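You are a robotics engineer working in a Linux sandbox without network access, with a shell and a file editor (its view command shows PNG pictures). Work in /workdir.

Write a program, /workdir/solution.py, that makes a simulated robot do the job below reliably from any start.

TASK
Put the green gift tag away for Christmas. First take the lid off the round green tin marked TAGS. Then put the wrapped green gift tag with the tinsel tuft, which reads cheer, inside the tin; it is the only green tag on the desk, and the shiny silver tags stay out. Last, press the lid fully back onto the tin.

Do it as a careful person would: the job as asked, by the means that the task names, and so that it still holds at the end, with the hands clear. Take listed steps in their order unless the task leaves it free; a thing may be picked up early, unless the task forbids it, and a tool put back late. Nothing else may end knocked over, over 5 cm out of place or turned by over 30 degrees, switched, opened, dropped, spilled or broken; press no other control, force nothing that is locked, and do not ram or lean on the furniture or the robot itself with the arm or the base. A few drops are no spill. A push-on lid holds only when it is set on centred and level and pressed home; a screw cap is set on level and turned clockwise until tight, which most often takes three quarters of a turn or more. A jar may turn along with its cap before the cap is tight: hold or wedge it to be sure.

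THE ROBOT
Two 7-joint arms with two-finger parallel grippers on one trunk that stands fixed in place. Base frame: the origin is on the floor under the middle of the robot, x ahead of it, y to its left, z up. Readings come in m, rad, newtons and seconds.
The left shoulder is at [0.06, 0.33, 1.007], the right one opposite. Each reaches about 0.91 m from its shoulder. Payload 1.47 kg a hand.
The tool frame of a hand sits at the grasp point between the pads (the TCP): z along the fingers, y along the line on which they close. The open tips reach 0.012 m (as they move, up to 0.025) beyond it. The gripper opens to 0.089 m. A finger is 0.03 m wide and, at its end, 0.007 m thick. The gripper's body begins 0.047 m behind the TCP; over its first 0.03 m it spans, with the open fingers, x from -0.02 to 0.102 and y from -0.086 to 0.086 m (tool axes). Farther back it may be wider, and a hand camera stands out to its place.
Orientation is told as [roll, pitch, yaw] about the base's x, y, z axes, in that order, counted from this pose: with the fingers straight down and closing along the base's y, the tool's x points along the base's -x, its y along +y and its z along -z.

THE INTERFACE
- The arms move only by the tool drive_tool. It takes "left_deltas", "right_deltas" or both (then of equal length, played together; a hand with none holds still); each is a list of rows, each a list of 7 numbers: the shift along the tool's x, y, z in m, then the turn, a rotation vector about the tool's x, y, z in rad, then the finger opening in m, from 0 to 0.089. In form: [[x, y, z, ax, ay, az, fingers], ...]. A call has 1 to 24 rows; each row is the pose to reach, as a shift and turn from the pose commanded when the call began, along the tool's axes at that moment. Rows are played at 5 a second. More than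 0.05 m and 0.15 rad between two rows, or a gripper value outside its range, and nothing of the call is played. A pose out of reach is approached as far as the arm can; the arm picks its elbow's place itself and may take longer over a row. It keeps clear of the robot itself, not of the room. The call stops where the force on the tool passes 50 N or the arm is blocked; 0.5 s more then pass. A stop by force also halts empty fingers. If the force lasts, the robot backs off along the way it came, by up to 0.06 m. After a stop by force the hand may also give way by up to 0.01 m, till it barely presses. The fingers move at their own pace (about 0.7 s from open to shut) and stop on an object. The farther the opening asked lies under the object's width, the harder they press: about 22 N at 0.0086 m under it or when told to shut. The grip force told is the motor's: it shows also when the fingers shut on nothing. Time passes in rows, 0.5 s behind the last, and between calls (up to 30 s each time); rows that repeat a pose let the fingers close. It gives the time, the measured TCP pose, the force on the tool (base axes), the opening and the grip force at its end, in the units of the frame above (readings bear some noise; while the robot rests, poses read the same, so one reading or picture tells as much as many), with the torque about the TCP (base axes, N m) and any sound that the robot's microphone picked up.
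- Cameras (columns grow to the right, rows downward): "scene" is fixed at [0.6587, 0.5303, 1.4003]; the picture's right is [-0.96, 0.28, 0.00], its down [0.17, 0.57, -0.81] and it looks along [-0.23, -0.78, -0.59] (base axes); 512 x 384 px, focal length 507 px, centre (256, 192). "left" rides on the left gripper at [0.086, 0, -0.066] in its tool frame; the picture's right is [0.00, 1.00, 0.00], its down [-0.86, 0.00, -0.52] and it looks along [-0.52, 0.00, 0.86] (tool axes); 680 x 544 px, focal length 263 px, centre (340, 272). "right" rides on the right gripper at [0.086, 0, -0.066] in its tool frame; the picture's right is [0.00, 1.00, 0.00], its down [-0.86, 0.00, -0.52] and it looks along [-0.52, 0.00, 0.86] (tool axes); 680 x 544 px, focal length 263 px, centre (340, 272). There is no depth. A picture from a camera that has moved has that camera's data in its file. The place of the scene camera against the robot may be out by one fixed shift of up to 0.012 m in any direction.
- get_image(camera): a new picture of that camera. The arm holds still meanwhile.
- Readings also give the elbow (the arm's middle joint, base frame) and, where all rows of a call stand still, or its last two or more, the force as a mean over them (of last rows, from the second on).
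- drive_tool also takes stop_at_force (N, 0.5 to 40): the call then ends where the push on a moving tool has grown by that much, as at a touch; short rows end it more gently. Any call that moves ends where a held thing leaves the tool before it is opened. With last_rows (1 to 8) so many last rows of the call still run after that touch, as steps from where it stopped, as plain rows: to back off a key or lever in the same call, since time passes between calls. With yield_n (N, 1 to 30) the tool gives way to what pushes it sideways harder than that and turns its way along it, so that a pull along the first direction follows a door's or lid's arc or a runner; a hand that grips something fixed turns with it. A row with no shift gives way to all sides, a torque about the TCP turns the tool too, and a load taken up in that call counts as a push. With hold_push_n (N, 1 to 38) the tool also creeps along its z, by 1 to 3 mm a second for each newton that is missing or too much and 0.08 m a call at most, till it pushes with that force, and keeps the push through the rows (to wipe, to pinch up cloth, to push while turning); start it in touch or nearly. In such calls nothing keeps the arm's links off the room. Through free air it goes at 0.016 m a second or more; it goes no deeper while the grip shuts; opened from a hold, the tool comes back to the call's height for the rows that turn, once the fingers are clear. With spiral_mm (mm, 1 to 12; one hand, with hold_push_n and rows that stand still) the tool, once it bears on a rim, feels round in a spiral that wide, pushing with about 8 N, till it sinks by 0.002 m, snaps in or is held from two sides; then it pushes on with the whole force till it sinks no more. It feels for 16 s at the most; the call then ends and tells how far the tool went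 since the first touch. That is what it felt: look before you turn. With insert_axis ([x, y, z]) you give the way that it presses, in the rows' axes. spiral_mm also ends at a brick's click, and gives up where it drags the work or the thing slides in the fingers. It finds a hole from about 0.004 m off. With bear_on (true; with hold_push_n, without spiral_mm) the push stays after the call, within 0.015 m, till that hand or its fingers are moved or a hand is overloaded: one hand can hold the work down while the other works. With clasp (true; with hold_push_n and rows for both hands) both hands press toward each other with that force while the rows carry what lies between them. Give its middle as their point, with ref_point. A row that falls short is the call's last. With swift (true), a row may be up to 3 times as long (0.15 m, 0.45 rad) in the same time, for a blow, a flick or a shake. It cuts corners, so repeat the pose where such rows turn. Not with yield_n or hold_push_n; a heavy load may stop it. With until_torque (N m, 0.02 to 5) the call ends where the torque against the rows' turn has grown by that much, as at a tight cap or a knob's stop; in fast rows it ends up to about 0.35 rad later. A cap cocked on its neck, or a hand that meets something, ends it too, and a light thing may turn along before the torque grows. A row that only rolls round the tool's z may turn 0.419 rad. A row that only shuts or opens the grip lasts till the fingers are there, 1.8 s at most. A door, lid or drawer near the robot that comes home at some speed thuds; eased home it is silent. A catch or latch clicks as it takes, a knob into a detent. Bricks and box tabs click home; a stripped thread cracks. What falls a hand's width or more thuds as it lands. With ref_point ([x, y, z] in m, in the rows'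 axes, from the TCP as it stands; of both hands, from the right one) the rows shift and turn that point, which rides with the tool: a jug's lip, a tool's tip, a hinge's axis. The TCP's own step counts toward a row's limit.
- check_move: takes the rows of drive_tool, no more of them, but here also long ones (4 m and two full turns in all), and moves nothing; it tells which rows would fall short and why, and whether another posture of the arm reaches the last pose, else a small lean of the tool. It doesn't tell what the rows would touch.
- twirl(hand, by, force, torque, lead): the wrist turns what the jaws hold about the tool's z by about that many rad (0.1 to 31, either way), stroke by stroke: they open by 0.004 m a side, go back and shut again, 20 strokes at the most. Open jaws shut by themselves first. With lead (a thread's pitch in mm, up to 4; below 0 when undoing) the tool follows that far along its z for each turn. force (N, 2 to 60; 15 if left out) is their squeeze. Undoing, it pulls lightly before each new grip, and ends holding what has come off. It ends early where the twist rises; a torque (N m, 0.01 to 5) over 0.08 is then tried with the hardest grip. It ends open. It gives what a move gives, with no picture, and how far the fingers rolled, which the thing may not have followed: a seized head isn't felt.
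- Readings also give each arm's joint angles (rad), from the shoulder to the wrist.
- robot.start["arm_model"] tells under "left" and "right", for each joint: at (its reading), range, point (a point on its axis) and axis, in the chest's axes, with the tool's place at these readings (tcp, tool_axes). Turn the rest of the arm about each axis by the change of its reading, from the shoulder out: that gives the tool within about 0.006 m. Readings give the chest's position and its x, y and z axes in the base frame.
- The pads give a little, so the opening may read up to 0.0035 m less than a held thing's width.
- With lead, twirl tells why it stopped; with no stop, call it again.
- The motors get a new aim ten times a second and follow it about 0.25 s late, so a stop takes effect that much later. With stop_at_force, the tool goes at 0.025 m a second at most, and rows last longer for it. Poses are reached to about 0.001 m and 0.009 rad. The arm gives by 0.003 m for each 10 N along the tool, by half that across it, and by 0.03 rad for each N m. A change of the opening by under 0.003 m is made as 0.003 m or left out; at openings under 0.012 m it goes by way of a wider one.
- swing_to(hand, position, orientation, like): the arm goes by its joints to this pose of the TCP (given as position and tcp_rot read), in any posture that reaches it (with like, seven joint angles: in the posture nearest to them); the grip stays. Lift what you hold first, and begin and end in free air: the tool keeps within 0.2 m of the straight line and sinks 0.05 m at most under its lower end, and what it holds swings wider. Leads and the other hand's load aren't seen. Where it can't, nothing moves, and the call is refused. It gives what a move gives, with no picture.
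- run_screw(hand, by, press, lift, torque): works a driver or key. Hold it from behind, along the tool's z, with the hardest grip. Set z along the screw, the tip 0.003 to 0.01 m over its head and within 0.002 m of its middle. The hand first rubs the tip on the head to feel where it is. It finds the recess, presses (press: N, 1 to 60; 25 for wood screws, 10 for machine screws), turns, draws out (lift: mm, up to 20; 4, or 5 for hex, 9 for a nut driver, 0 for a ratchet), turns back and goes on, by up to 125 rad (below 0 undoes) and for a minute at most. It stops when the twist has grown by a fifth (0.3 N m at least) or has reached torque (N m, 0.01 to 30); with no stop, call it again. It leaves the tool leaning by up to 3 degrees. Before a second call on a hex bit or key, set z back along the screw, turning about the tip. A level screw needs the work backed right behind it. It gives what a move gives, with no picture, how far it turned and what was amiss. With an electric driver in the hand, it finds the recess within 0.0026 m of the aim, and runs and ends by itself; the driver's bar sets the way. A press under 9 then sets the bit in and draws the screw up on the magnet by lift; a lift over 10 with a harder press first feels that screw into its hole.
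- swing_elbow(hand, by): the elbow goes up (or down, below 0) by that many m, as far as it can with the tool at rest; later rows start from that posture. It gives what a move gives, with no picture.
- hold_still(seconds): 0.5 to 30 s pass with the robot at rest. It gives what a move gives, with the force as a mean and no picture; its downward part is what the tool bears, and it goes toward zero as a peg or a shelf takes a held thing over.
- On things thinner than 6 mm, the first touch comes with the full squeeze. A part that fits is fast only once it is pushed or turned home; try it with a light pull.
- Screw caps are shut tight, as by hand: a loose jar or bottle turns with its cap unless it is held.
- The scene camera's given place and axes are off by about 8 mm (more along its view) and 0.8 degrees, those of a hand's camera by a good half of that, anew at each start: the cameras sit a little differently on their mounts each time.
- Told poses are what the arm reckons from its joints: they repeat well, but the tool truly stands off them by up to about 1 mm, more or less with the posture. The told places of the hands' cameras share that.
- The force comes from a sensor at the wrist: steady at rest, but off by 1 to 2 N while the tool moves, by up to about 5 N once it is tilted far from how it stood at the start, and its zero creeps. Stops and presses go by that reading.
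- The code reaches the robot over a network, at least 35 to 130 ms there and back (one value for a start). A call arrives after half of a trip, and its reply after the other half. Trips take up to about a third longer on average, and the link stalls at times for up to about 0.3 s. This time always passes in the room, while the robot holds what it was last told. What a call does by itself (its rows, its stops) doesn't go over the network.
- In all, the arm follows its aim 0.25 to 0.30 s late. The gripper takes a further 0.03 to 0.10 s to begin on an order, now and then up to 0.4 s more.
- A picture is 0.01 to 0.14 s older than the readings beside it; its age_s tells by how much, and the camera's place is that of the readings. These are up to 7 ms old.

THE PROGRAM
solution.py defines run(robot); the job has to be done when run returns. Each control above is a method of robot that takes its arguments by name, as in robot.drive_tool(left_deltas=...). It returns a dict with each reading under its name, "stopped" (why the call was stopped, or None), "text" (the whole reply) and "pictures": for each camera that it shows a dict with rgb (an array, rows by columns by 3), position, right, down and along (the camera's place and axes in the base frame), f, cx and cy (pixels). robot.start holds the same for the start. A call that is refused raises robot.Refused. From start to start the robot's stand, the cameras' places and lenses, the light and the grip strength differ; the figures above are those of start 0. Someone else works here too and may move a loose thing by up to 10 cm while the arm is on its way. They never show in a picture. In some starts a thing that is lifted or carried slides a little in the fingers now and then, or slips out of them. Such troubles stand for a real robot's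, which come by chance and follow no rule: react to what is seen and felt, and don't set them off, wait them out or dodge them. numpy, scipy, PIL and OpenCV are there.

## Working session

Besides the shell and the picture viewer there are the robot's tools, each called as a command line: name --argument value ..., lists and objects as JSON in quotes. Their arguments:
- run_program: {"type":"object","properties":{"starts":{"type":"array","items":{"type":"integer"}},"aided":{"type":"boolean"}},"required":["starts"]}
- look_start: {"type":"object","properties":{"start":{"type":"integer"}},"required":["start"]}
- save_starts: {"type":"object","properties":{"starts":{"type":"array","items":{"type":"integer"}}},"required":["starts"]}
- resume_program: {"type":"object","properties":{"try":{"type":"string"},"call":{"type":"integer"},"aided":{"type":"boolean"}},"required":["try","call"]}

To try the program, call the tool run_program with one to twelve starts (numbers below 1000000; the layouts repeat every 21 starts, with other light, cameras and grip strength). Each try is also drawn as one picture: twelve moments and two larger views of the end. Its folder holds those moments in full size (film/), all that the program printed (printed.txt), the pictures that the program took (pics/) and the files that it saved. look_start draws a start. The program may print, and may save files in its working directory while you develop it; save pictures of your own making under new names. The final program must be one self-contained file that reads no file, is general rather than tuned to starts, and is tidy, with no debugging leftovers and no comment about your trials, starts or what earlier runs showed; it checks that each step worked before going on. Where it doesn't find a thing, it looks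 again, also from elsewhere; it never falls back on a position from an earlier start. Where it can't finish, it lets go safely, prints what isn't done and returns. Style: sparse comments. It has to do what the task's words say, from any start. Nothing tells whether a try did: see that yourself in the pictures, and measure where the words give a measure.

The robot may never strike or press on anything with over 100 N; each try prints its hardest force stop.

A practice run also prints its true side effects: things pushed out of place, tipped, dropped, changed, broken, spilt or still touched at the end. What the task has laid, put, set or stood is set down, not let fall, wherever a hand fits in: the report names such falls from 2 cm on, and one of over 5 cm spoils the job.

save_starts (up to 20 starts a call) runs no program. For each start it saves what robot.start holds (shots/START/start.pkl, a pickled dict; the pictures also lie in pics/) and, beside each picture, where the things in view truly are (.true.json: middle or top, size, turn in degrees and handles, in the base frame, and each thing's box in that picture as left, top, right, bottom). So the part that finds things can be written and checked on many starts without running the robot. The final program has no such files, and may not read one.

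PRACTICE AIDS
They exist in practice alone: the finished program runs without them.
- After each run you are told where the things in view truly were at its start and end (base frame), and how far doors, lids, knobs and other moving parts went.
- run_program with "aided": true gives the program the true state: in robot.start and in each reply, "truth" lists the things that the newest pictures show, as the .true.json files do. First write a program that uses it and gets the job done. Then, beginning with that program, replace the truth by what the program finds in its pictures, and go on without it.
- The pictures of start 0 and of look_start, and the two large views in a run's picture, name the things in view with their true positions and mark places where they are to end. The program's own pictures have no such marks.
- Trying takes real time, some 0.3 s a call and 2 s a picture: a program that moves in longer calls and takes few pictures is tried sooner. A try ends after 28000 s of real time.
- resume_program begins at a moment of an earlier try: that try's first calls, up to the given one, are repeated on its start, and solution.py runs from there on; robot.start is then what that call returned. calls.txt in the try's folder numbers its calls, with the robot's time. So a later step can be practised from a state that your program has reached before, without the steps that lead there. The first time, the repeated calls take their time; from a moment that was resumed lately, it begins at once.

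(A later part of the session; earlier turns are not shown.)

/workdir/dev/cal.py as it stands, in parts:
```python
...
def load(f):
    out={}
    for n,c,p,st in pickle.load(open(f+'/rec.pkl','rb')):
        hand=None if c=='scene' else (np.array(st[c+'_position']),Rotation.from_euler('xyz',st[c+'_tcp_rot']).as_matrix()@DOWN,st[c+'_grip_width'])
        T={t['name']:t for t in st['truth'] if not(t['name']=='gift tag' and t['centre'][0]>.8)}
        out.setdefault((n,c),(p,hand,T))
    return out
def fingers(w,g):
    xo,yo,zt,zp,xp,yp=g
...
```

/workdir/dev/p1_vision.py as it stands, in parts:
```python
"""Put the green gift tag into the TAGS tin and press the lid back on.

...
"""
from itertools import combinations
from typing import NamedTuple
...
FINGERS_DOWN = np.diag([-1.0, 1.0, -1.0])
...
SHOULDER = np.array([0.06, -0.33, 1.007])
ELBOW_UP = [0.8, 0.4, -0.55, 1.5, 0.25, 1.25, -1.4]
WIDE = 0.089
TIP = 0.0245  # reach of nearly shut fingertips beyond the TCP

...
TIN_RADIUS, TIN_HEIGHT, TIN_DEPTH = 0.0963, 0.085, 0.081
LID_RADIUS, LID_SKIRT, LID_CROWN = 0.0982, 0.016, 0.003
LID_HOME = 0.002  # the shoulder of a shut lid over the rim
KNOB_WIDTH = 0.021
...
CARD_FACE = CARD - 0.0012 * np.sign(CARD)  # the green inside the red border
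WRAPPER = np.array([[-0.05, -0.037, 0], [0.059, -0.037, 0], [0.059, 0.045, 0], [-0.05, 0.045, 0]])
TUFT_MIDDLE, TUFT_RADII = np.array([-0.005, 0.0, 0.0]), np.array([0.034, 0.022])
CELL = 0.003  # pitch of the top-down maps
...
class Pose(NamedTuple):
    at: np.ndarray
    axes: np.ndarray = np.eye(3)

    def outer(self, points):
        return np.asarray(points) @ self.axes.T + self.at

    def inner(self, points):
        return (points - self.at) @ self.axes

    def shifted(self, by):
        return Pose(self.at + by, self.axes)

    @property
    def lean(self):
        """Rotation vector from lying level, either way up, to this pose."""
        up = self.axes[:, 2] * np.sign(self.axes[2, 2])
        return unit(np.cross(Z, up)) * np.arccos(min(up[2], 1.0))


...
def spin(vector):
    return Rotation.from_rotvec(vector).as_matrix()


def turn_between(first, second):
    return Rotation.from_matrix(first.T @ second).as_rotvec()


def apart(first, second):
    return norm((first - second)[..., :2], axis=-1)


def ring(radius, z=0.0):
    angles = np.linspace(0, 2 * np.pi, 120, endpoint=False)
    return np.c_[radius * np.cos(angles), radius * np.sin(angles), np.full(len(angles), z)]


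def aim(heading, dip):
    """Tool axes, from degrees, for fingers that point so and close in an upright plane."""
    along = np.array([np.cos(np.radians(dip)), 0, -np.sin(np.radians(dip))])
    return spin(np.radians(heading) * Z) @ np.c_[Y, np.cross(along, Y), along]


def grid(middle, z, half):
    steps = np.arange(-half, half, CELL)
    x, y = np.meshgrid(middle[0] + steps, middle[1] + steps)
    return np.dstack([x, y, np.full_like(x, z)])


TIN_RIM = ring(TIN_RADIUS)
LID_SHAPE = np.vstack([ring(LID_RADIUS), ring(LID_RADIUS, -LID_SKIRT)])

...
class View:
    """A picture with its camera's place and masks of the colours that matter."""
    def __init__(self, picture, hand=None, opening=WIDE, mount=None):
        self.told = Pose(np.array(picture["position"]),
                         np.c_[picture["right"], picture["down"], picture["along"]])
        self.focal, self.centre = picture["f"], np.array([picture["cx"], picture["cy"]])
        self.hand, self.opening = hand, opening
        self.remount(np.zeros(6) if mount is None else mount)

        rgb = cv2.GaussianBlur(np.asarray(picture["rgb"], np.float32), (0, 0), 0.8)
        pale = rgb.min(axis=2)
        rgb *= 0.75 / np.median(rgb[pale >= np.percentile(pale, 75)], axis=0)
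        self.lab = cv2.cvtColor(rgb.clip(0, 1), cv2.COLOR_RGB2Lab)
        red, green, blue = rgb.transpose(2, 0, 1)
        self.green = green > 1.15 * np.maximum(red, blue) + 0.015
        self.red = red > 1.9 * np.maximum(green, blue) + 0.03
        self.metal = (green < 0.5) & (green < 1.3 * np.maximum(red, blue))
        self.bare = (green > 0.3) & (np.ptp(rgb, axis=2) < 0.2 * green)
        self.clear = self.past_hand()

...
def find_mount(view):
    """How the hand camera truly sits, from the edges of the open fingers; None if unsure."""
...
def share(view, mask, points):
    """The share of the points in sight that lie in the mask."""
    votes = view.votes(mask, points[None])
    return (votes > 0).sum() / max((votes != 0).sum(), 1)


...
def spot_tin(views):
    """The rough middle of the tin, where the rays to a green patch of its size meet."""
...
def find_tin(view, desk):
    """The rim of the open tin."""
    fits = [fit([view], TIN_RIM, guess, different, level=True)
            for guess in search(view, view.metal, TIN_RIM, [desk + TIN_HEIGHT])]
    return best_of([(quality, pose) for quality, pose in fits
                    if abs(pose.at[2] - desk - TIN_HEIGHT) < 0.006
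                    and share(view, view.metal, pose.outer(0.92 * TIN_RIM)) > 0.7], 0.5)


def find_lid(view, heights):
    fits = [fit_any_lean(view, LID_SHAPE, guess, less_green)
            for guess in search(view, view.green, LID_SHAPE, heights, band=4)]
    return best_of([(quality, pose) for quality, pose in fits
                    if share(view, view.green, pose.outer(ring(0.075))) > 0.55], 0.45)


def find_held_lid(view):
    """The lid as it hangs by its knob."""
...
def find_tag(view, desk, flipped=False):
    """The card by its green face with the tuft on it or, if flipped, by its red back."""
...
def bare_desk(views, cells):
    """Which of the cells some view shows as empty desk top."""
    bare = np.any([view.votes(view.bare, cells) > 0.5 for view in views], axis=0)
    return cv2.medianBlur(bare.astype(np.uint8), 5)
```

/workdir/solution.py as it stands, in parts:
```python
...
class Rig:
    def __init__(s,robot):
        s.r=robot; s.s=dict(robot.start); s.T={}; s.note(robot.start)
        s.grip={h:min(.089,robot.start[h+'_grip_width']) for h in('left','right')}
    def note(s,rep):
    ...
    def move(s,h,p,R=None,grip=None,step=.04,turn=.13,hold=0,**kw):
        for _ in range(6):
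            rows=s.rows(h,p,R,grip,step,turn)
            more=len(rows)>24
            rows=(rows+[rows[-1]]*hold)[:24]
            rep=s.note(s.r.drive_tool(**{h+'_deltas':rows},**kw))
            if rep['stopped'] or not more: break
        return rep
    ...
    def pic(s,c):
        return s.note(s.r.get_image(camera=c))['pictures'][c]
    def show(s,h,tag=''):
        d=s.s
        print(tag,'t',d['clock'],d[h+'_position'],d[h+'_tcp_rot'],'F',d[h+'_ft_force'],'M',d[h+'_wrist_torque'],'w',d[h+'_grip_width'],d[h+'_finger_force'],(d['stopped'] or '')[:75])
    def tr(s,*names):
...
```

View /workdir/dev/z.png

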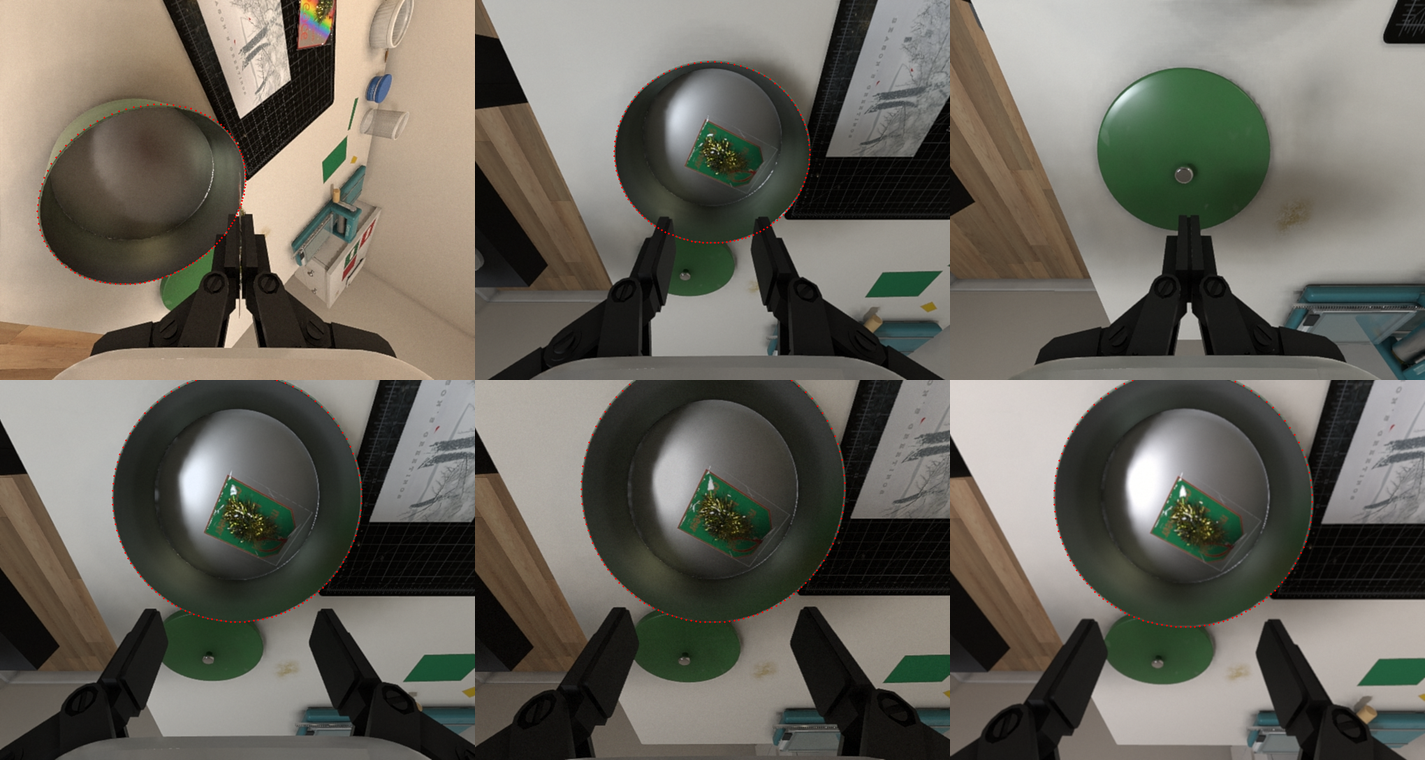

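```bash
cd /workdir && cat > dev/t.py <<'E'
import sys; sys.path.insert(0,'/workdir/dev')
from cal import load
from p1_vision import *
import glob
for f in sorted(glob.glob('/workdir/runs/00[789]_*')):
    D=load(f)
    def V(k,m):
        p,h,T=D[k,'right']; return View(p,Pose(h[0],h[1]),h[2],m),T
    m=find_mount(V('over lid',None)[0]); o=[]
    for k in ('over lid','tin','check'):
        if (k,'right') not in D: continue
        v,T=V(k,m); p=Pose(np.r_[T['tag tin']['centre'][:2],.844])
        o+=[share(v,v.metal,p.outer(.92*TIN_RIM)),share(v,v.green,p.outer(ring(.075)))]
    print(f[-7:],np.round(o,2),end=' | ')
E
python3 dev/t.py; echo; grep -h '^touch' runs/00[789]*/log.txt | cut -c1-170 | head -30; grep -h -A0 '^grip\|^lift \|^down\|^on \|^pressed' runs/008_start1[01]/log.txt | cut -c1-190
```

```text
_start0 [0.03 0.89 1.   0.   0.79 0.12] | _start1 [0.02 0.87 1.   0.   0.73 0.25] | _start3 [0.02 0.92 1.   0.   0.79 0.17] | _start4 [0.01 0.86 1.   0.   0.8  0.17] | _start5 [0.01 0.87 1.   0.   0.88 0.12] | _start6 [0.03 0.89 1.   0.   0.82 0.12] | start10 [0.   0.88 1.   0.   0.82 0.13] | start11 [0.02 0.88 1.   0.   0.78 0.18] | start12 [0.01 0.87 1.   0.   0.89 0.05] | start13 [0.01 0.88 1.   0.   0.7  0.22] | start14 [0.01 0.88 1.   0.   0.7  0.23] | start15 [0.01 0.88 1.   0.   0.81 0.14] | start16 [0.01 0.88 1.   0.   0.82 0.14] | start17 [0.01 0.87 1.   0.   0.71 0.22] | start18 [0.   0.88 1.   0.   0.78 0.15] | _start7 [0.   0.86 1.   0.   0.76 0.2 ] | _start8 [0.02 0.88 1.   0.   0.75 0.19] | _start9 [0.02 0.88 1.   0.   0.78 0.13] | start19 [0.02 0.88 1.   0.   0.77 0.14] | start20 [0.01 0.87 1.   0.   0.78 0.17] | start21 [0.03 0.92 1.   0.   0.65 0.27] | start22 [0.02 0.88 1.   0.   0.71 0.27] | start23 [0.01 0.88 1.   0.   0.85 0.1 ] | start24 [0.02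 0.89 1.   0.   0.79 0.13] | start25 [0.   0.87 1.   0.   0.8  0.13] | start26 [0.02 0.87 1.   0.   0.76 0.15] | start27 [0.02 0.92 1.   0.   0.82 0.12] | start28 [0.01 0.86 1.   0.   0.79 0.19] | start29 [0.   0.84 1.   0.  ] | start30 [0.04 0.88 1.   0.   0.72 0.18] | 
touch t 51.8 [0.582, -0.025, 0.8527] [0.658, -0.002, -2.005] F [0.3, -0.1, 0.3] M [0.01, 0.0, 0.01] w 0.0016 20.5 stopped in row 11 (right hand): the force on the tool ch
touch t 50.8 [0.6323, -0.0753, 0.8506] [0.667, 0.0, -2.011] F [2.0, -1.4, -0.4] M [0.14, 0.13, 0.07] w 0.0016 24.1 stopped in row 13 (right hand): the force on the tool c
touch t 48.9 [0.6333, -0.0754, 0.8709] [0.662, -0.002, -2.002] F [1.4, -0.3, -0.9] M [-0.02, 0.07, -0.03] w 0.0016 24.0 stopped in row 2 (right hand): the force on the to
touch t 48.5 [0.6333, -0.0753, 0.8568] [0.665, 0.002, -2.007] F [0.3, -0.1, 0.5] M [0.02, 0.12, 0.05] w 0.0016 24.0 stopped in row 8 (right hand): the force on the tool c
touch t 53.4 [0.6324, -0.0751, 0.8516] [0.662, -0.002, -2.004] F [-0.2, 0.5, 0.1] M [-0.05, -0.11, -0.02] w 0.0015 23.5 stopped in row 13 (right hand): the force on the t
touch t 49.9 [0.6336, -0.0754, 0.8518] [0.662, 0.004, -2.003] F [0.3, -0.3, 0.0] M [0.0, 0.03, 0.04] w 0.0016 24.0 stopped in row 12 (right hand): the force on the tool c
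touch t 51.6 [0.6336, -0.0752, 0.8509] [0.667, 0.0, -2.009] F [0.4, 0.1, 0.3] M [-0.03, 0.03, 0.01] w 0.0018 24.1 stopped in row 12 (right hand): the force on the tool ch
touch t 51.8 [0.6332, -0.0746, 0.8508] [0.667, -0.002, -2.007] F [1.6, 1.1, 1.6] M [-0.07, 0.29, -0.18] w 0.0016 18.2 stopped in row 13 (right hand): the force on the too
touch t 52.1 [0.6334, -0.0746, 0.852] [0.663, -0.004, -2.005] F [0.0, 0.0, 0.1] M [-0.05, -0.03, 0.02] w 0.0016 18.3 stopped in row 11 (right hand): the force on the tool
touch t 50.4 [0.5816, -0.0249, 0.8518] [0.663, -0.005, -2.007] F [0.4, 0.3, 0.2] M [-0.02, -0.02, -0.04] w 0.0016 23.8 stopped in row 12 (right hand): the force on the to
touch t 53.1 [0.6338, -0.0749, 0.8519] [0.666, 0.004, -2.016] F [-0.4, -0.2, 0.2] M [0.01, -0.05, 0.02] w 0.0015 23.4 stopped in row 13 (right hand): the force on the too
touch t 50.7 [0.6323, -0.1245, 0.8516] [0.665, 0.003, -2.014] F [0.0, 0.2, 0.4] M [-0.05, -0.06, 0.0] w 0.0016 24.0 stopped in row 12 (right hand): the force on the tool 
touch t 49.1 [0.6326, -0.0747, 0.8606] [0.663, -0.007, -2.009] F [0.2, -0.2, 0.4] M [0.01, 0.08, 0.02] w 0.0015 23.7 stopped in row 6 (right hand): the force on the tool 
touch t 52.6 [0.6334, -0.0757, 0.8522] [0.663, 0.005, -2.009] F [1.2, 0.0, 0.9] M [-0.01, 0.2, -0.07] w 0.0017 23.6 stopped in row 12 (right hand): the force on the tool 
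touch t 47.6 [0.6332, -0.1252, 0.8551] [0.669, -0.002, -2.007] F [0.1, 0.2, 0.8] M [-0.06, -0.01, -0.02] w 0.0016 23.8 stopped in row 10 (right hand): the force on the to
touch t 50.1 [0.5841, -0.0252, 0.8515] [0.662, 0.003, -2.007] F [2.3, -1.3, 1.2] M [0.11, 0.32, 0.0] w 0.0016 23.9 stopped in row 12 (right hand): the force on the tool c
touch t 49.7 [0.6321, -0.0753, 0.8516] [0.662, 0.002, -2.002] F [-0.4, -0.4, -0.2] M [-0.03, -0.09, 0.03] w 0.0015 24.1 stopped in row 12 (right hand): the force on the t
touch t 51.6 [0.6345, -0.1252, 0.8513] [0.662, 0.0, -2.007] F [0.0, 0.0, 0.7] M [0.03, 0.01, 0.0] w 0.0015 23.5 stopped in row 12 (right hand): the force on the tool chan
touch t 53.7 [0.5829, -0.0258, 0.8492] [0.67, 0.002, -2.005] F [0.0, 0.0, 1.0] M [-0.08, 0.05, 0.0] w 0.0014 21.1 stopped in row 13 (right hand): the force on the tool ch
touch t 52.5 [0.6328, -0.0754, 0.8529] [0.66, 0.003, -2.007] F [0.4, -0.4, 0.7] M [0.02, 0.08, 0.01] w 0.0015 20.8 stopped in row 12 (right hand): the force on the tool c
touch t 51.7 [0.6329, -0.1252, 0.8511] [0.662, 0.0, -2.007] F [0.2, -0.2, 0.5] M [0.0, 0.03, 0.01] w 0.0015 24.2 stopped in row 12 (right hand): the force on the tool cha
touch t 50.2 [0.5831, -0.0246, 0.8502] [0.67, -0.003, -2.009] F [0.0, -0.7, 1.6] M [0.12, 0.06, 0.07] w 0.0015 24.4 stopped in row 14 (right hand): the force on the tool 
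touch t 47.3 [0.6321, -0.1258, 0.8558] [0.665, -0.002, -2.005] F [0.2, -0.2, 0.5] M [-0.04, 0.02, -0.03] w 0.0017 24.4 stopped in row 9 (right hand): the force on the too
grip t 10.3 [0.5691, -0.0499, 0.8749] [0.0, 0.004, -1.569] F [-2.3, -1.1, 3.7] M [0.02, 0.2, 0.04] w 0.0213 25.1 
--
lift t 12.4 [0.571, -0.0502, 0.9068] [0.0, 0.002, -1.578] F [0.0, -0.1, -1.2] M [0.0, -0.01, 0.0] w 0.0213 24.6 
--
down t 19.6 [0.5198, -0.2993, 0.8033] [0.0, 0.0, -1.574] F [-0.1, -0.1, 0.1] M [0.01, 0.0, 0.03] w 0.0213 24.8 stopped in row 8 (right hand): the force on the tool changed by as much as 
--
grip t 70.3 [0.5201, -0.2999, 0.8036] [0.0, 0.004, -1.573] F [-1.2, -0.4, 3.3] M [-0.01, -0.08, 0.0] w 0.0213 24.9 
--
on t 79.4 [0.5691, -0.0503, 0.876] [0.004, -0.002, -1.573] F [-0.2, -0.3, 0.7] M [0.03, 0.11, -0.01] w 0.0213 25.4 stopped in row 11 (right hand): the force on the tool changed by as much as
--
pressed t 82.5 [0.5696, -0.0504, 0.8748] [0.009, 0.002, -1.572] F [-9.1, -4.9, 18.1] M [-0.03, 0.22, 0.01] w 0.0213 25.3 
--
grip t 10.7 [0.6194, -0.0996, 0.873] [-0.001, -0.003, -1.571] F [0.1, 0.0, -0.2] M [0.03, 0.05, 0.0] w 0.0211 27.4 
--
lift t 12.9 [0.62, -0.0998, 0.9097] [-0.001, -0.003, -1.571] F [0.1, -0.1, -1.0] M [0.02, 0.01, 0.0] w 0.0211 28.0 
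--
down t 19.8 [0.5701, -0.3501, 0.8025] [0.0, 0.001, -1.574] F [0.5, -0.3, 0.0] M [0.09, 0.15, 0.0] w 0.0211 27.7 stopped in row 8 (right hand): the force on the tool changed by as much as 
--
grip t 68.9 [0.5693, -0.3507, 0.8029] [0.004, 0.005, -1.569] F [-1.1, 0.0, 3.9] M [0.03, 0.29, 0.03] w 0.0211 27.6 
--
on t 77.7 [0.6198, -0.1003, 0.8749] [0.002, 0.004, -1.564] F [-0.5, -0.5, 0.9] M [0.0, -0.03, -0.01] w 0.0211 28.1 stopped in row 11 (right hand): the force on the tool changed by as much as
--
pressed t 80.7 [0.6199, -0.1004, 0.8738] [0.003, 0.007, -1.564] F [-9.0, -3.9, 18.3] M [-0.08, 0.24, 0.0] w 0.0211 28.6 
```

```bash
cd /workdir && python3 - <<'E'
s=open('dev/p1_vision.py').read()
s=s.replace("share(view, view.metal, pose.outer(0.92 * TIN_RIM)) > 0.7], 0.5)","share(view, view.metal, pose.outer(0.92 * TIN_RIM)) > 0.4], 0.4)")
s=s.replace("""    @property
    def lean(self):""","""    def backed(self, by):
        return self.shifted(-by * self.axes[:, 2])

    def at_height(self, z):
        return self.shifted((z - self.at[2]) * Z)

    @property
    def lean(self):""")
open('dev/p1_vision.py','w').write(s)
E
cat > dev/p2_job.py <<'E'


# Motion

class Setback(Exception):
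    """An attempt went wrong."""


class Arm:
    """One arm with its gripper and camera. An opening of 0 means that it holds something."""

    def __init__(self, robot, side):
        self.robot, self.side = robot, side
        self.readings = dict(robot.start)
        self.opening = WIDE
        self.mount = None

    def call(self, control, **arguments):
        try:
            reply = getattr(self.robot, control)(**arguments)
        except self.robot.Refused as refusal:
            raise Setback(f"{control} was refused: {refusal}") from refusal
        self.readings.update(reply)
        return reply

    def read(self, name):
        return np.array(self.readings[f"{self.side}_{name}"])

    @property
    def pose(self):
        turn = Rotation.from_euler("xyz", self.read("tcp_rot")).as_matrix()
        return Pose(self.read("position"), turn @ FINGERS_DOWN)

    def view(self):
        picture = self.call("get_image", camera=self.side)["pictures"][self.side]
        view = View(picture, self.pose, self.read("grip_width"), self.mount)
        if self.mount is None and self.opening == WIDE:
            self.mount = find_mount(view)
        return view

    def play(self, path, **options):
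        """Drive through (pose, opening) pairs; tells whether the hand was stopped."""
        here = self.pose
        rows = np.array([[*here.inner(pose.at), *turn_between(here.axes, pose.axes), opening]
                         for pose, opening in path])
        reply = self.call("drive_tool", **{f"{self.side}_deltas": rows.tolist()}, **options)
        self.opening = path[-1][1]
        if self.opening == 0:
            if self.read("finger_force") < 10:
                self.call("hold_still", seconds=1)
            if self.read("grip_width") < 0.0007:
                self.opening = STRADDLE
                raise Setback("the fingers are empty")
        return bool(reply["stopped"])

    def fingers(self, opening):
        self.play([(self.pose, opening)])
        return self.read("grip_width")

    def drive(self, goal, step, **options):
        """Go straight to a pose, correcting what is left; tells whether the hand was stopped."""
        for _ in range(6):
            here = self.pose
            shift, turn = goal.at - here.at, turn_between(here.axes, goal.axes)
            if norm(shift) < 0.0012 and norm(turn) < 0.015:
                return False
            count = int(np.ceil(max(norm(shift) / step, norm(turn) / 0.13)))
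            parts = np.arange(1, min(count, 24) + 1) / count
            if self.play([(Pose(here.at + part * shift, here.axes @ spin(part * turn)), self.opening)
                          for part in parts], **options):
                return True
            if norm(self.pose.at - here.at - parts[-1] * shift) > 0.03:
                break
        if norm(goal.at - self.pose.at) > 0.005:
            raise Setback("a place is out of reach")
        return False

    def move(self, goal, step=0.04):
        if self.drive(goal, step):
            raise Setback("the arm was stopped on its way")

    def feel(self, goal, force=3, step=0.003):
        """Creep toward a pose; tells whether a touch stopped the hand, twice at one place."""
        stops = []
        while self.drive(goal, step, stop_at_force=force):
            if any(norm(self.pose.at - stop) < 0.0015 for stop in stops):
                return True
            stops.append(self.pose.at)
        return False

    def swing(self, goal):
        angles = Rotation.from_matrix(goal.axes @ FINGERS_DOWN).as_euler("xyz")
        self.call("swing_to", hand=self.side, position=goal.at.tolist(),
                  orientation=angles.tolist(), like=ELBOW_UP)


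# The job

class Job:
    def __init__(self, robot):
        self.arm, self.other = Arm(robot, "right"), Arm(robot, "left")
        self.rest = Pose(self.arm.pose.at, UPRIGHT)
        self.desk = None  # height of the desk top
        self.shut_touch = None  # height of the TCP when the fingertips rest on the shut lid
        self.tin = self.lid = self.tag = None  # poses as last seen
        self.parking = None  # pose of the hand at which what it holds can be put down
        self.pressed = False

    def achieve(self, attempt, is_done):
        for _ in range(TRIES):
            try:
                attempt()
                if is_done():
                    return True
            except Setback as setback:
                print(f"Setback: {setback}")
                self.let_go()
        return False

    def travel(self, goal, opening=None):
        """Go to a pose by way of a height that clears the things on the desk."""
        here = self.arm.pose
        upright = min(-here.axes[2, 2], -goal.axes[2, 2]) > 0.9
        clear = self.desk + (0.16 if upright else 0.19)
        step = 0.02 if self.arm.opening == 0 else 0.04
        self.arm.move(here.at_height(max(here.at[2], clear)), step)
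        self.arm.opening = self.arm.opening if opening is None else opening
        self.arm.move(goal.at_height(max(goal.at[2], clear)), step)
        self.arm.move(goal, 0.02)

    def put_down(self):
        self.travel(self.parking.shifted(0.025 * Z))
        if not self.arm.feel(self.parking.shifted(-0.015 * Z)):
            raise Setback("nothing bears what the hand holds")
        self.arm.fingers(STRADDLE)
        self.arm.move(self.arm.pose.backed(0.04), 0.01)

    def let_go(self):
        """End up with an empty hand that touches nothing."""
        with suppress(Setback):
            if self.arm.opening == 0:
                self.put_down()
            else:
                self.arm.feel(self.arm.pose.backed(0.04), force=8)

    def look_at(self, point):
        dip = np.interp(apart(point, SHOULDER), [0.62, 0.7], [90, 55])
        self.travel(Pose(point - 0.02 * Y, aim(0, dip)).backed(0.13), WIDE)
        return self.arm.view()

    def locate(self, name, finder, near):
        """Look for a thing around a place, then measure it from right above."""
        for offset in LOOKOUTS:
            with suppress(Setback):
                found = finder(self.look_at(near + offset))
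                if found and apart(found.at, near + offset) > 0.04:
                    found = finder(self.look_at(found.at))
                if found and self.arm.mount is not None:
                    return found
        raise Setback(f"the {name} is not in sight")

    def locate_tin(self):
        self.tin = self.locate("open tin", lambda view: find_tin(view, self.desk), self.tin.at)

    def locate_lid(self):
        self.lid = self.locate("lid", lambda view: find_lid(view, self.desk), self.lid.at)

    # Finding the tin

    def survey(self):
        scene = View(self.arm.call("get_image", camera="scene")["pictures"]["scene"])
        middle = spot_tin([scene, self.arm.view(), self.other.view()])
        if middle is None:
            for arm in (self.arm, self.other):
                arm.move(arm.pose.shifted(0.03 * X + 0.02 * Z))
            raise Setback("the tin is not in sight")
        self.other.move(LEFT_ASIDE)
        self.desk = middle[2] - 0.8 * TIN_HEIGHT
        self.lid = Pose(middle).at_height(self.desk + TIN_HEIGHT)
        with suppress(Setback):
            self.arm.swing(Pose(middle + [-0.06, -0.06, 0.24], UPRIGHT))
        self.locate_lid()
        self.tin = Pose(self.lid.at - LID_HOME * Z)
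        self.desk = self.tin.at[2] - TIN_HEIGHT

    # The lid

    def touch_lid(self):
        """Rest the fingertips on the lid, either side of its knob."""
        contact = Pose(self.lid.outer((LID_CROWN + TIP) * Z), spin(self.lid.lean) @ UPRIGHT)
        self.travel(contact.backed(0.05), STRADDLE)
        now = find_lid(self.arm.view(), self.desk)
        if now and apart(now.at, self.lid.at) > 0.005:
            raise Setback("the lid is no longer where it was")
        self.arm.move(contact.backed(0.02), 0.01)
        touched = self.arm.feel(contact.backed(-0.008))
        if not touched or norm(self.arm.pose.at - contact.at) > 0.008:
            raise Setback("the lid is not felt where it was seen")
        if self.shut_touch is None:
            self.shut_touch = self.arm.pose.at[2]
            self.desk = self.shut_touch - TIP - LID_CROWN - LID_HOME - TIN_HEIGHT

    def choose_parking(self):
        """A bare piece of desk for the lid, to the right of the tin if there is room."""
        wish = self.tin.at_height(self.desk).at + [-0.04, -0.25, 0]
        scene = View(self.arm.call("get_image", camera="scene")["pictures"]["scene"])
        cells = grid(self.tin.at, self.desk, 0.55)
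        bare = bare_desk([scene, self.look_at(wish + 0.12 * Z)], cells)
        room = cv2.distanceTransform(bare, cv2.DIST_L2, 5) * CELL - LID_RADIUS
        cost = apart(cells, wish) - 3 * room.clip(max=0.04)
        cost[(room < 0.008) | (abs(apart(cells, SHOULDER) - 0.49) > 0.16)] = np.inf
        if np.isinf(cost.min()):
            raise Setback("there is no room for the lid")
        spot = cells.reshape(-1, 3)[cost.argmin()]
        self.parking = Pose(spot + (LID_SKIRT + LID_CROWN + TIP) * Z, UPRIGHT)

    def lid_on_desk(self):
        return self.lid.at[2] < self.desk + LID_SKIRT + 0.006

    def lid_on_tin(self):
        return (abs(self.lid.at[2] - self.desk - TIN_HEIGHT - LID_HOME) < 0.0045
                and apart(self.lid.at, self.tin.at) < 0.015 and norm(self.lid.lean) < 0.04)

    def lift_lid(self):
        if self.lid_on_desk():
            self.parking = Pose(self.lid.at + (LID_CROWN + TIP) * Z, UPRIGHT)
        else:
            self.choose_parking()
        self.touch_lid()
        self.arm.play([(self.arm.pose.backed(0.001), STRADDLE)])
        if abs(self.arm.fingers(0) - KNOB_WIDTH) > 0.005:
            self.arm.fingers(STRADDLE)
            raise Setback("the fingers missed the knob")
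        self.arm.move(self.arm.pose.shifted(0.035 * Z), 0.006)

    def open_tin(self):
        self.locate_lid()
        if not self.lid_on_desk():
            self.lift_lid()
            self.put_down()
            self.lid = Pose(self.parking.at - TIP * Z)

    def tin_is_open(self):
        self.locate_lid()
        if self.lid_on_desk():
            self.locate_tin()
        return self.lid_on_desk()

    def seat_lid(self):
        """Set the held lid on the tin, centred and level however it hangs in the fingers."""
        home = self.tin.at_height(self.desk + TIN_HEIGHT + LID_HOME).at
        self.travel(Pose(home + 0.07 * Z, UPRIGHT))
        lid, hand = find_held_lid(self.arm.view()), self.arm.pose
        if lid is None:
            raise Setback("the lid is not seen in the hand")
        level = spin(-lid.lean)
        seated = Pose(home + level @ (hand.at - lid.at), level @ hand.axes)
        self.arm.move(seated.shifted(0.04 * Z), 0.01)
        self.arm.move(seated.shifted(0.024 * Z), 0.006)
        self.arm.feel(seated.shifted(-0.008 * Z), force=5)
        if self.arm.pose.at[2] > seated.at[2] + 0.005:
            raise Setback("the lid catches on the rim")
        self.arm.fingers(STRADDLE)

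    def shut_tin(self):
        self.pressed = False
        self.locate_lid()
        if self.lid_on_tin():
            self.touch_lid()
        else:
            if not self.lid_on_desk():
                self.open_tin()
            if not self.tag_is_in():
                raise Setback("the tag is no longer in the tin")
            self.locate_lid()
            self.lift_lid()
            self.seat_lid()
        self.lid, rest = self.tin, self.arm.pose
        self.arm.move(Pose(rest.at + 0.008 * Z, UPRIGHT), 0.004)
        down = Pose(rest.at, UPRIGHT).at_height(self.shut_touch - 0.006)
        self.arm.feel(down)
        self.arm.play([(self.arm.pose, STRADDLE)] * 12, hold_push_n=PRESS)
        self.arm.move(down.shifted(0.025 * Z), 0.006)
        self.pressed = self.arm.feel(down) and self.arm.pose.at[2] < self.shut_touch + 0.002

    def tin_is_shut(self):
        self.locate_lid()
        return self.pressed and self.lid_on_tin()

    # The tag

    def tag_is_in(self):
        self.locate_tin()
        view = self.arm.view()
        floor = np.vstack([ring(radius, -TIN_DEPTH) for radius in np.arange(0.01, 0.1, 0.01)])
        return share(view, view.green | view.red, self.tin.outer(floor)) > 0.05

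    def locate_tag(self):
        def finder(view):
            return find_tag(view, self.desk) or find_tag(view, self.desk, flipped=True)

        self.tag = self.locate("green tag", finder, (self.tag or self.tin).at)

    def lift_tag(self):
        """Take the tag by its faces at its near left corner; gives its size as it is held."""
        heading, length, width = nearest_side(self.tag, 5)
        plan = Pose(self.tag.outer(WRAPPER_MIDDLE), spin(self.tag.lean) @ spin(np.radians(heading) * Z))
        grip = Pose(plan.outer([(BITE - 0.5) * length - TIP, width / 2 - GRIP_INSET, 0.004]),
                    plan.axes @ aim(0, 3))
        self.travel(grip.backed(0.05), 0.03)
        if self.arm.feel(grip, step=0.005):
            raise Setback("the fingers don't get round the tag")
        self.parking = grip
        self.arm.fingers(0.014)
        self.arm.fingers(0)
        self.arm.move(grip.shifted(0.05 * Z), 0.01)
        return length, width

    def lay_tag(self, length, width):
        """Stand the tag's far edge on the tin's floor, then let its near edge down."""
        ahead = spin(np.radians(LAY_HEADING) * Z)[:, 0]
        axes = aim(LAY_HEADING, LAY_DIP)
        aside = (width / 2 - GRIP_INSET) * axes[:, 0]
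        stretch = (1 - BITE) * length + TIP

        def standing(forward, height):
            floor = self.tin.at_height(self.desk + TIN_HEIGHT - TIN_DEPTH).at
            return Pose(floor + forward * ahead + aside + height * Z, axes).backed(stretch)

        self.arm.move(standing(0.04, TIN_DEPTH + 0.035), 0.02)
        tin = find_tin(self.arm.view(), self.desk)
        if tin is None:
            raise Setback("the tin is no longer where it was")
        self.tin = tin
        self.arm.move(standing(0.04, TIN_DEPTH + 0.035), 0.02)
        if self.arm.feel(standing(0.04, 0.03), 4, 0.005) or not self.arm.feel(standing(0.04, -0.02)):
            raise Setback("the tag doesn't come down on the tin's floor")
        stretch += (self.arm.pose.at - standing(0.04, 0).at)[2] / -axes[2, 2]
        self.arm.move(self.arm.pose.shifted(0.004 * Z))
        self.arm.feel(standing(0.068, 0.004))
        self.arm.feel(self.arm.pose.shifted(-0.004 * Z))

        foot = self.arm.pose.backed(-stretch).at
        path = []
        for part in np.linspace(0, 1, 14):
            axes = aim(LAY_HEADING, LAY_DIP + part * (80 - LAY_DIP))
            slope = np.radians(LAY_DIP + part * (24 - LAY_DIP))
            bite = np.interp(part, [0, 1], [length + TIP - stretch, 0.014])
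            opening = 0.014 + 0.01 * part
            edge = foot + length * (np.sin(slope) * Z - np.cos(slope) * ahead)
            path.append((Pose(edge + opening / 2 * axes[:, 1], axes).backed(TIP - bite), opening))
        self.arm.play(path[:1] * 2)
        self.arm.play(path, stop_at_force=4)
        self.arm.move(self.arm.pose.backed(0.03), 0.004)

    def store_tag(self):
        if self.tag and self.tag_is_in():
            return
        self.locate_tag()
        self.lay_tag(*self.lift_tag())


def nearest_side(tag, heading):
    """The heading square to a side of the tag that is nearest to one given, and its size so."""
    yaw = np.degrees(np.arctan2(tag.axes[1, 0], tag.axes[0, 0]))
    quarters = round((heading - yaw) / 90)
    return yaw + 90 * quarters, *np.roll(WRAPPER_SIZE, quarters)


def run(robot):
    job = Job(robot)
    steps = [("find the tin", job.survey, job.lid_on_tin),
             ("take the lid off", job.open_tin, job.tin_is_open),
             ("put the green tag into the tin", job.store_tag, job.tag_is_in),
             ("press the lid back on", job.shut_tin, job.tin_is_shut)]
    while steps and job.achieve(*steps[0][1:]):
        steps.pop(0)
    if job.desk is not None:
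        with suppress(Setback):
            job.travel(job.rest)
    print("Not done: " + "; ".join(step[0] for step in steps) if steps else "Done.")
E
python3 - <<'E'
s=open('/workdir/dev/p1_vision.py').read()
s=s.replace("from itertools import","from contextlib import suppress\nfrom itertools import")
s=s.replace("""WRAPPER = np.array([[-0.05, -0.037, 0], [0.059, -0.037, 0], [0.059, 0.045, 0], [-0.05, 0.045, 0]])
""","""WRAPPER_MIDDLE, WRAPPER_SIZE = np.array([0.0045, 0.004, 0.0]), np.array([0.109, 0.082])
""")
s=s.replace("WIDE = 0.089\n","WIDE, STRADDLE = 0.089, 0.04\nTRIES = 6\nPRESS = 30\nBITE, GRIP_INSET = 0.24, 0.006\nLAY_HEADING, LAY_DIP = -25, 57\n")
s=s.replace("""TIN_RIM = ring(TIN_RADIUS)
""","""UPRIGHT = aim(0, 90)
LEFT_ASIDE = Pose(np.array([0.42, 0.45, 1.12]), FINGERS_DOWN)
LOOKOUTS = np.array([[0, 0, 0], [0, 0.22, 0.04], [-0.04, -0.18, 0.04], [-0.06, 0.04, 0.1],
                     [0.12, 0.1, 0.06], [0.12, -0.12, 0.06], [-0.08, 0.38, 0.06]])
TIN_RIM = ring(TIN_RADIUS)
""")
s=s.replace("""def find_lid(view, heights):
""","""def find_lid(view, desk):
    heights = desk + LID_SKIRT + np.arange(0, 0.11, 0.018)
""")
open('/workdir/dev/p1_vision.py','w').write(s)
E
cat > dev/wrap.py <<'E'


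# ---- practice harness (not part of the solution) ----
_run = run
def run(robot):
    import sys, io, pickle, traceback, time
    log = open('log.txt', 'w'); rec = []; T = {}; st = {'n': 0}
    def note(rep):
        t = rep.get('truth')
        if t:
            if isinstance(t, dict): t = t.get('things', t)
            for x in t:
                if x['name'] == 'gift tag' and x['centre'][0] > .8: continue
                T[x['name']] = x
    note(robot.start)
    class Proxy:
        start = robot.start; Refused = robot.Refused
        def __getattr__(s, name):
            def call(**kw):
                fr = sys._getframe(1); names = []
                while fr and fr.f_code.co_name not in ('achieve', 'run'):
                    names.append(fr.f_code.co_name); fr = fr.f_back
                where = '/'.join(n for n in names[::-1] if n not in ('call', 'play', 'drive'))
                if 'inject' in globals(): inject(robot, name, kw, where, st, T)
                rep = getattr(robot, name)(**kw); note(rep); st['n'] += 1; st['rep'] = rep
                r3 = lambda v: ' '.join('%.0f' % (1000 * x) for x in v)
                h = 'left' if 'left_deltas' in kw else 'right'
                print('%d %.0fs %s %s| %s | %s | w%.1f F%s %s%s%s' % (st['n'], rep.get('clock', 0), where, kw.get('camera', ''),
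                      ' '.join('%.1f' % (1000 * x) for x in rep[h + '_position']), ' '.join('%.0f' % x for x in np.degrees(rep[h + '_tcp_rot'])),
                      1000 * rep[h + '_grip_width'], rep[h + '_ft_force'], 'STOP ' + rep['stopped'][-40:] if rep.get('stopped') else '',
                      ' SHORT' if any('out of reach' in k for k in rep) else '', ' heard ' + str(rep['heard']) if rep.get('heard') else ''),
                      *['| %s %s y%.0f t%.0f' % (n[-3:], r3(T[n]['centre']), T[n]['yaw'] or 0, T[n]['tilt'] or 0) for n in ('lid', 'tag tin', 'gift tag') if n in T], file=log)
                if name == 'get_image':
                    c = kw['camera']
                    rec.append((st['n'], c, rep['pictures'][c], {**{k: v for k, v in rep.items() if k not in ('pictures', 'text')}, 'truth': list(T.values()), 'where': where}))
                return rep
            return call
    class Tee:
        def __init__(s, o): s.o = o
        def write(s, t): log.write(t); s.o.write(t)
        def flush(s): pass
    old = sys.stdout; sys.stdout = Tee(old)
    try: _run(Proxy())
    finally:
        sys.stdout = old; log.close(); pickle.dump(rec, open('rec.pkl', 'wb'))
E
cat > dev/mk.sh <<'E'
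#!/bin/bash
# usage: mk.sh [extra dev files]  -> solution.py
cd /workdir/dev; cat p1_vision.py p2_job.py > sol.py; cat sol.py "$@" > ../solution.py; python3 -c "import ast;ast.parse(open('/workdir/solution.py').read())"; python3 -c "import sol"
E
chmod +x dev/mk.sh; dev/mk.sh wrap.py
```

```text
(no output)
```

run_program --starts '[0]' --aided true

```text
start 0: the program crashed; ended at 0 s after 1 calls; force stops 0; side effects: none; picture: runs/010_start0/film.png
truly, at the start (base frame, m): tag tin middle [0.62, -0.15, 0.801], turned -90.0 degrees; gift tag middle [0.6, 0.09, 0.833], turned -90.0 degrees; jar lid middle [0.6, 0.09, 0.822], turned -90.0 degrees; pearl beads jar middle [0.6, 0.09, 0.792], turned -90.0 degrees; lid middle [0.62, -0.15, 0.847], turned -90.0 degrees
truly, at the end (base frame, m): tag tin middle [0.62, -0.15, 0.801], turned -90.0 degrees; gift tag middle [0.6, 0.09, 0.833], turned -90.0 degrees; jar lid middle [0.6, 0.09, 0.822], turned -90.0 degrees; pearl beads jar middle [0.6, 0.09, 0.792], turned -90.0 degrees; lid middle [0.62, -0.15, 0.847], turned -90.0 degrees
Traceback (most recent call last):
  File "solution.py", line 818, in run
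    try: _run(Proxy())
         ~~~~^^^^^^^^^
  File "solution.py", line 770, in run
    while steps and job.achieve(*steps[0][1:]):
                    ~~~~~~~~~~~^^^^^^^^^^^^^^^
  File "solution.py", line 506, in achieve
    attempt()
    ~~~~~~~^^
  File "solution.py", line 565, in survey
    scene = View(self.arm.call("get_image", camera="scene")["pictures"]["scene"])
                 ~~~~~~~~~~~~~^^^^^^^^^^^^^^^^^^^^^^^^^^^^^
  File "solution.py", line 414, in call
    reply = getattr(self.robot, control)(**arguments)
  File "solution.py", line 804, in call
    ' '.join('%.1f' % (1000 * x) for x in rep[h + '_position']), ' '.join('%.0f' % x for x in np.degrees(rep[h + '_tcp_rot'])),
                                          ~~~^^^^^^^^^^^^^^^^^
KeyError: 'right_position'
```

```bash
cd /workdir && python3 - <<'E'
s=open('dev/wrap.py').read()
s=s.replace("rep = getattr(robot, name)(**kw); note(rep); st['n'] += 1; st['rep'] = rep","out = getattr(robot, name)(**kw); note(out); st['n'] += 1\n                rep = st['rep'] = {**{k: v for k, v in st.get('rep', robot.start).items() if k[:5] in ('left_', 'right', 'clock') and 'reach' not in k}, **out}")
s=s.replace("                return rep\n","                return out\n")
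open('dev/wrap.py','w').write(s)
E
dev/mk.sh wrap.py
```

```text
(no output)
```

run_program --starts '[0]' --aided true

```text
start 0: the program ran to its end; ended at 241 s after 173 calls; force stops 0; side effects: none; picture: runs/011_start0/film.png
truly, at the start (base frame, m): tag tin middle [0.62, -0.15, 0.801], turned -90.0 degrees; gift tag middle [0.6, 0.09, 0.833], turned -90.0 degrees; jar lid middle [0.6, 0.09, 0.822], turned -90.0 degrees; pearl beads jar middle [0.6, 0.09, 0.792], turned -90.0 degrees; lid middle [0.62, -0.15, 0.847], turned -90.0 degrees
truly, at the end (base frame, m): tag tin middle [0.622, -0.15, 0.801], turned -90.0 degrees; gift tag middle [0.646, -0.16, 0.768], turned -119.0 degrees; lid middle [0.622, -0.15, 0.847], turned -90.0 degrees
truly, parts that move: cover of the winter card turns from 0 (shut) to 170 (open) degrees: -0 at the start, -0 to -0 on the way, -0 at the end
Setback: the arm was stopped on its way
Setback: the arm was stopped on its way
Setback: the arm was stopped on its way
Setback: the arm was stopped on its way
Done.
```

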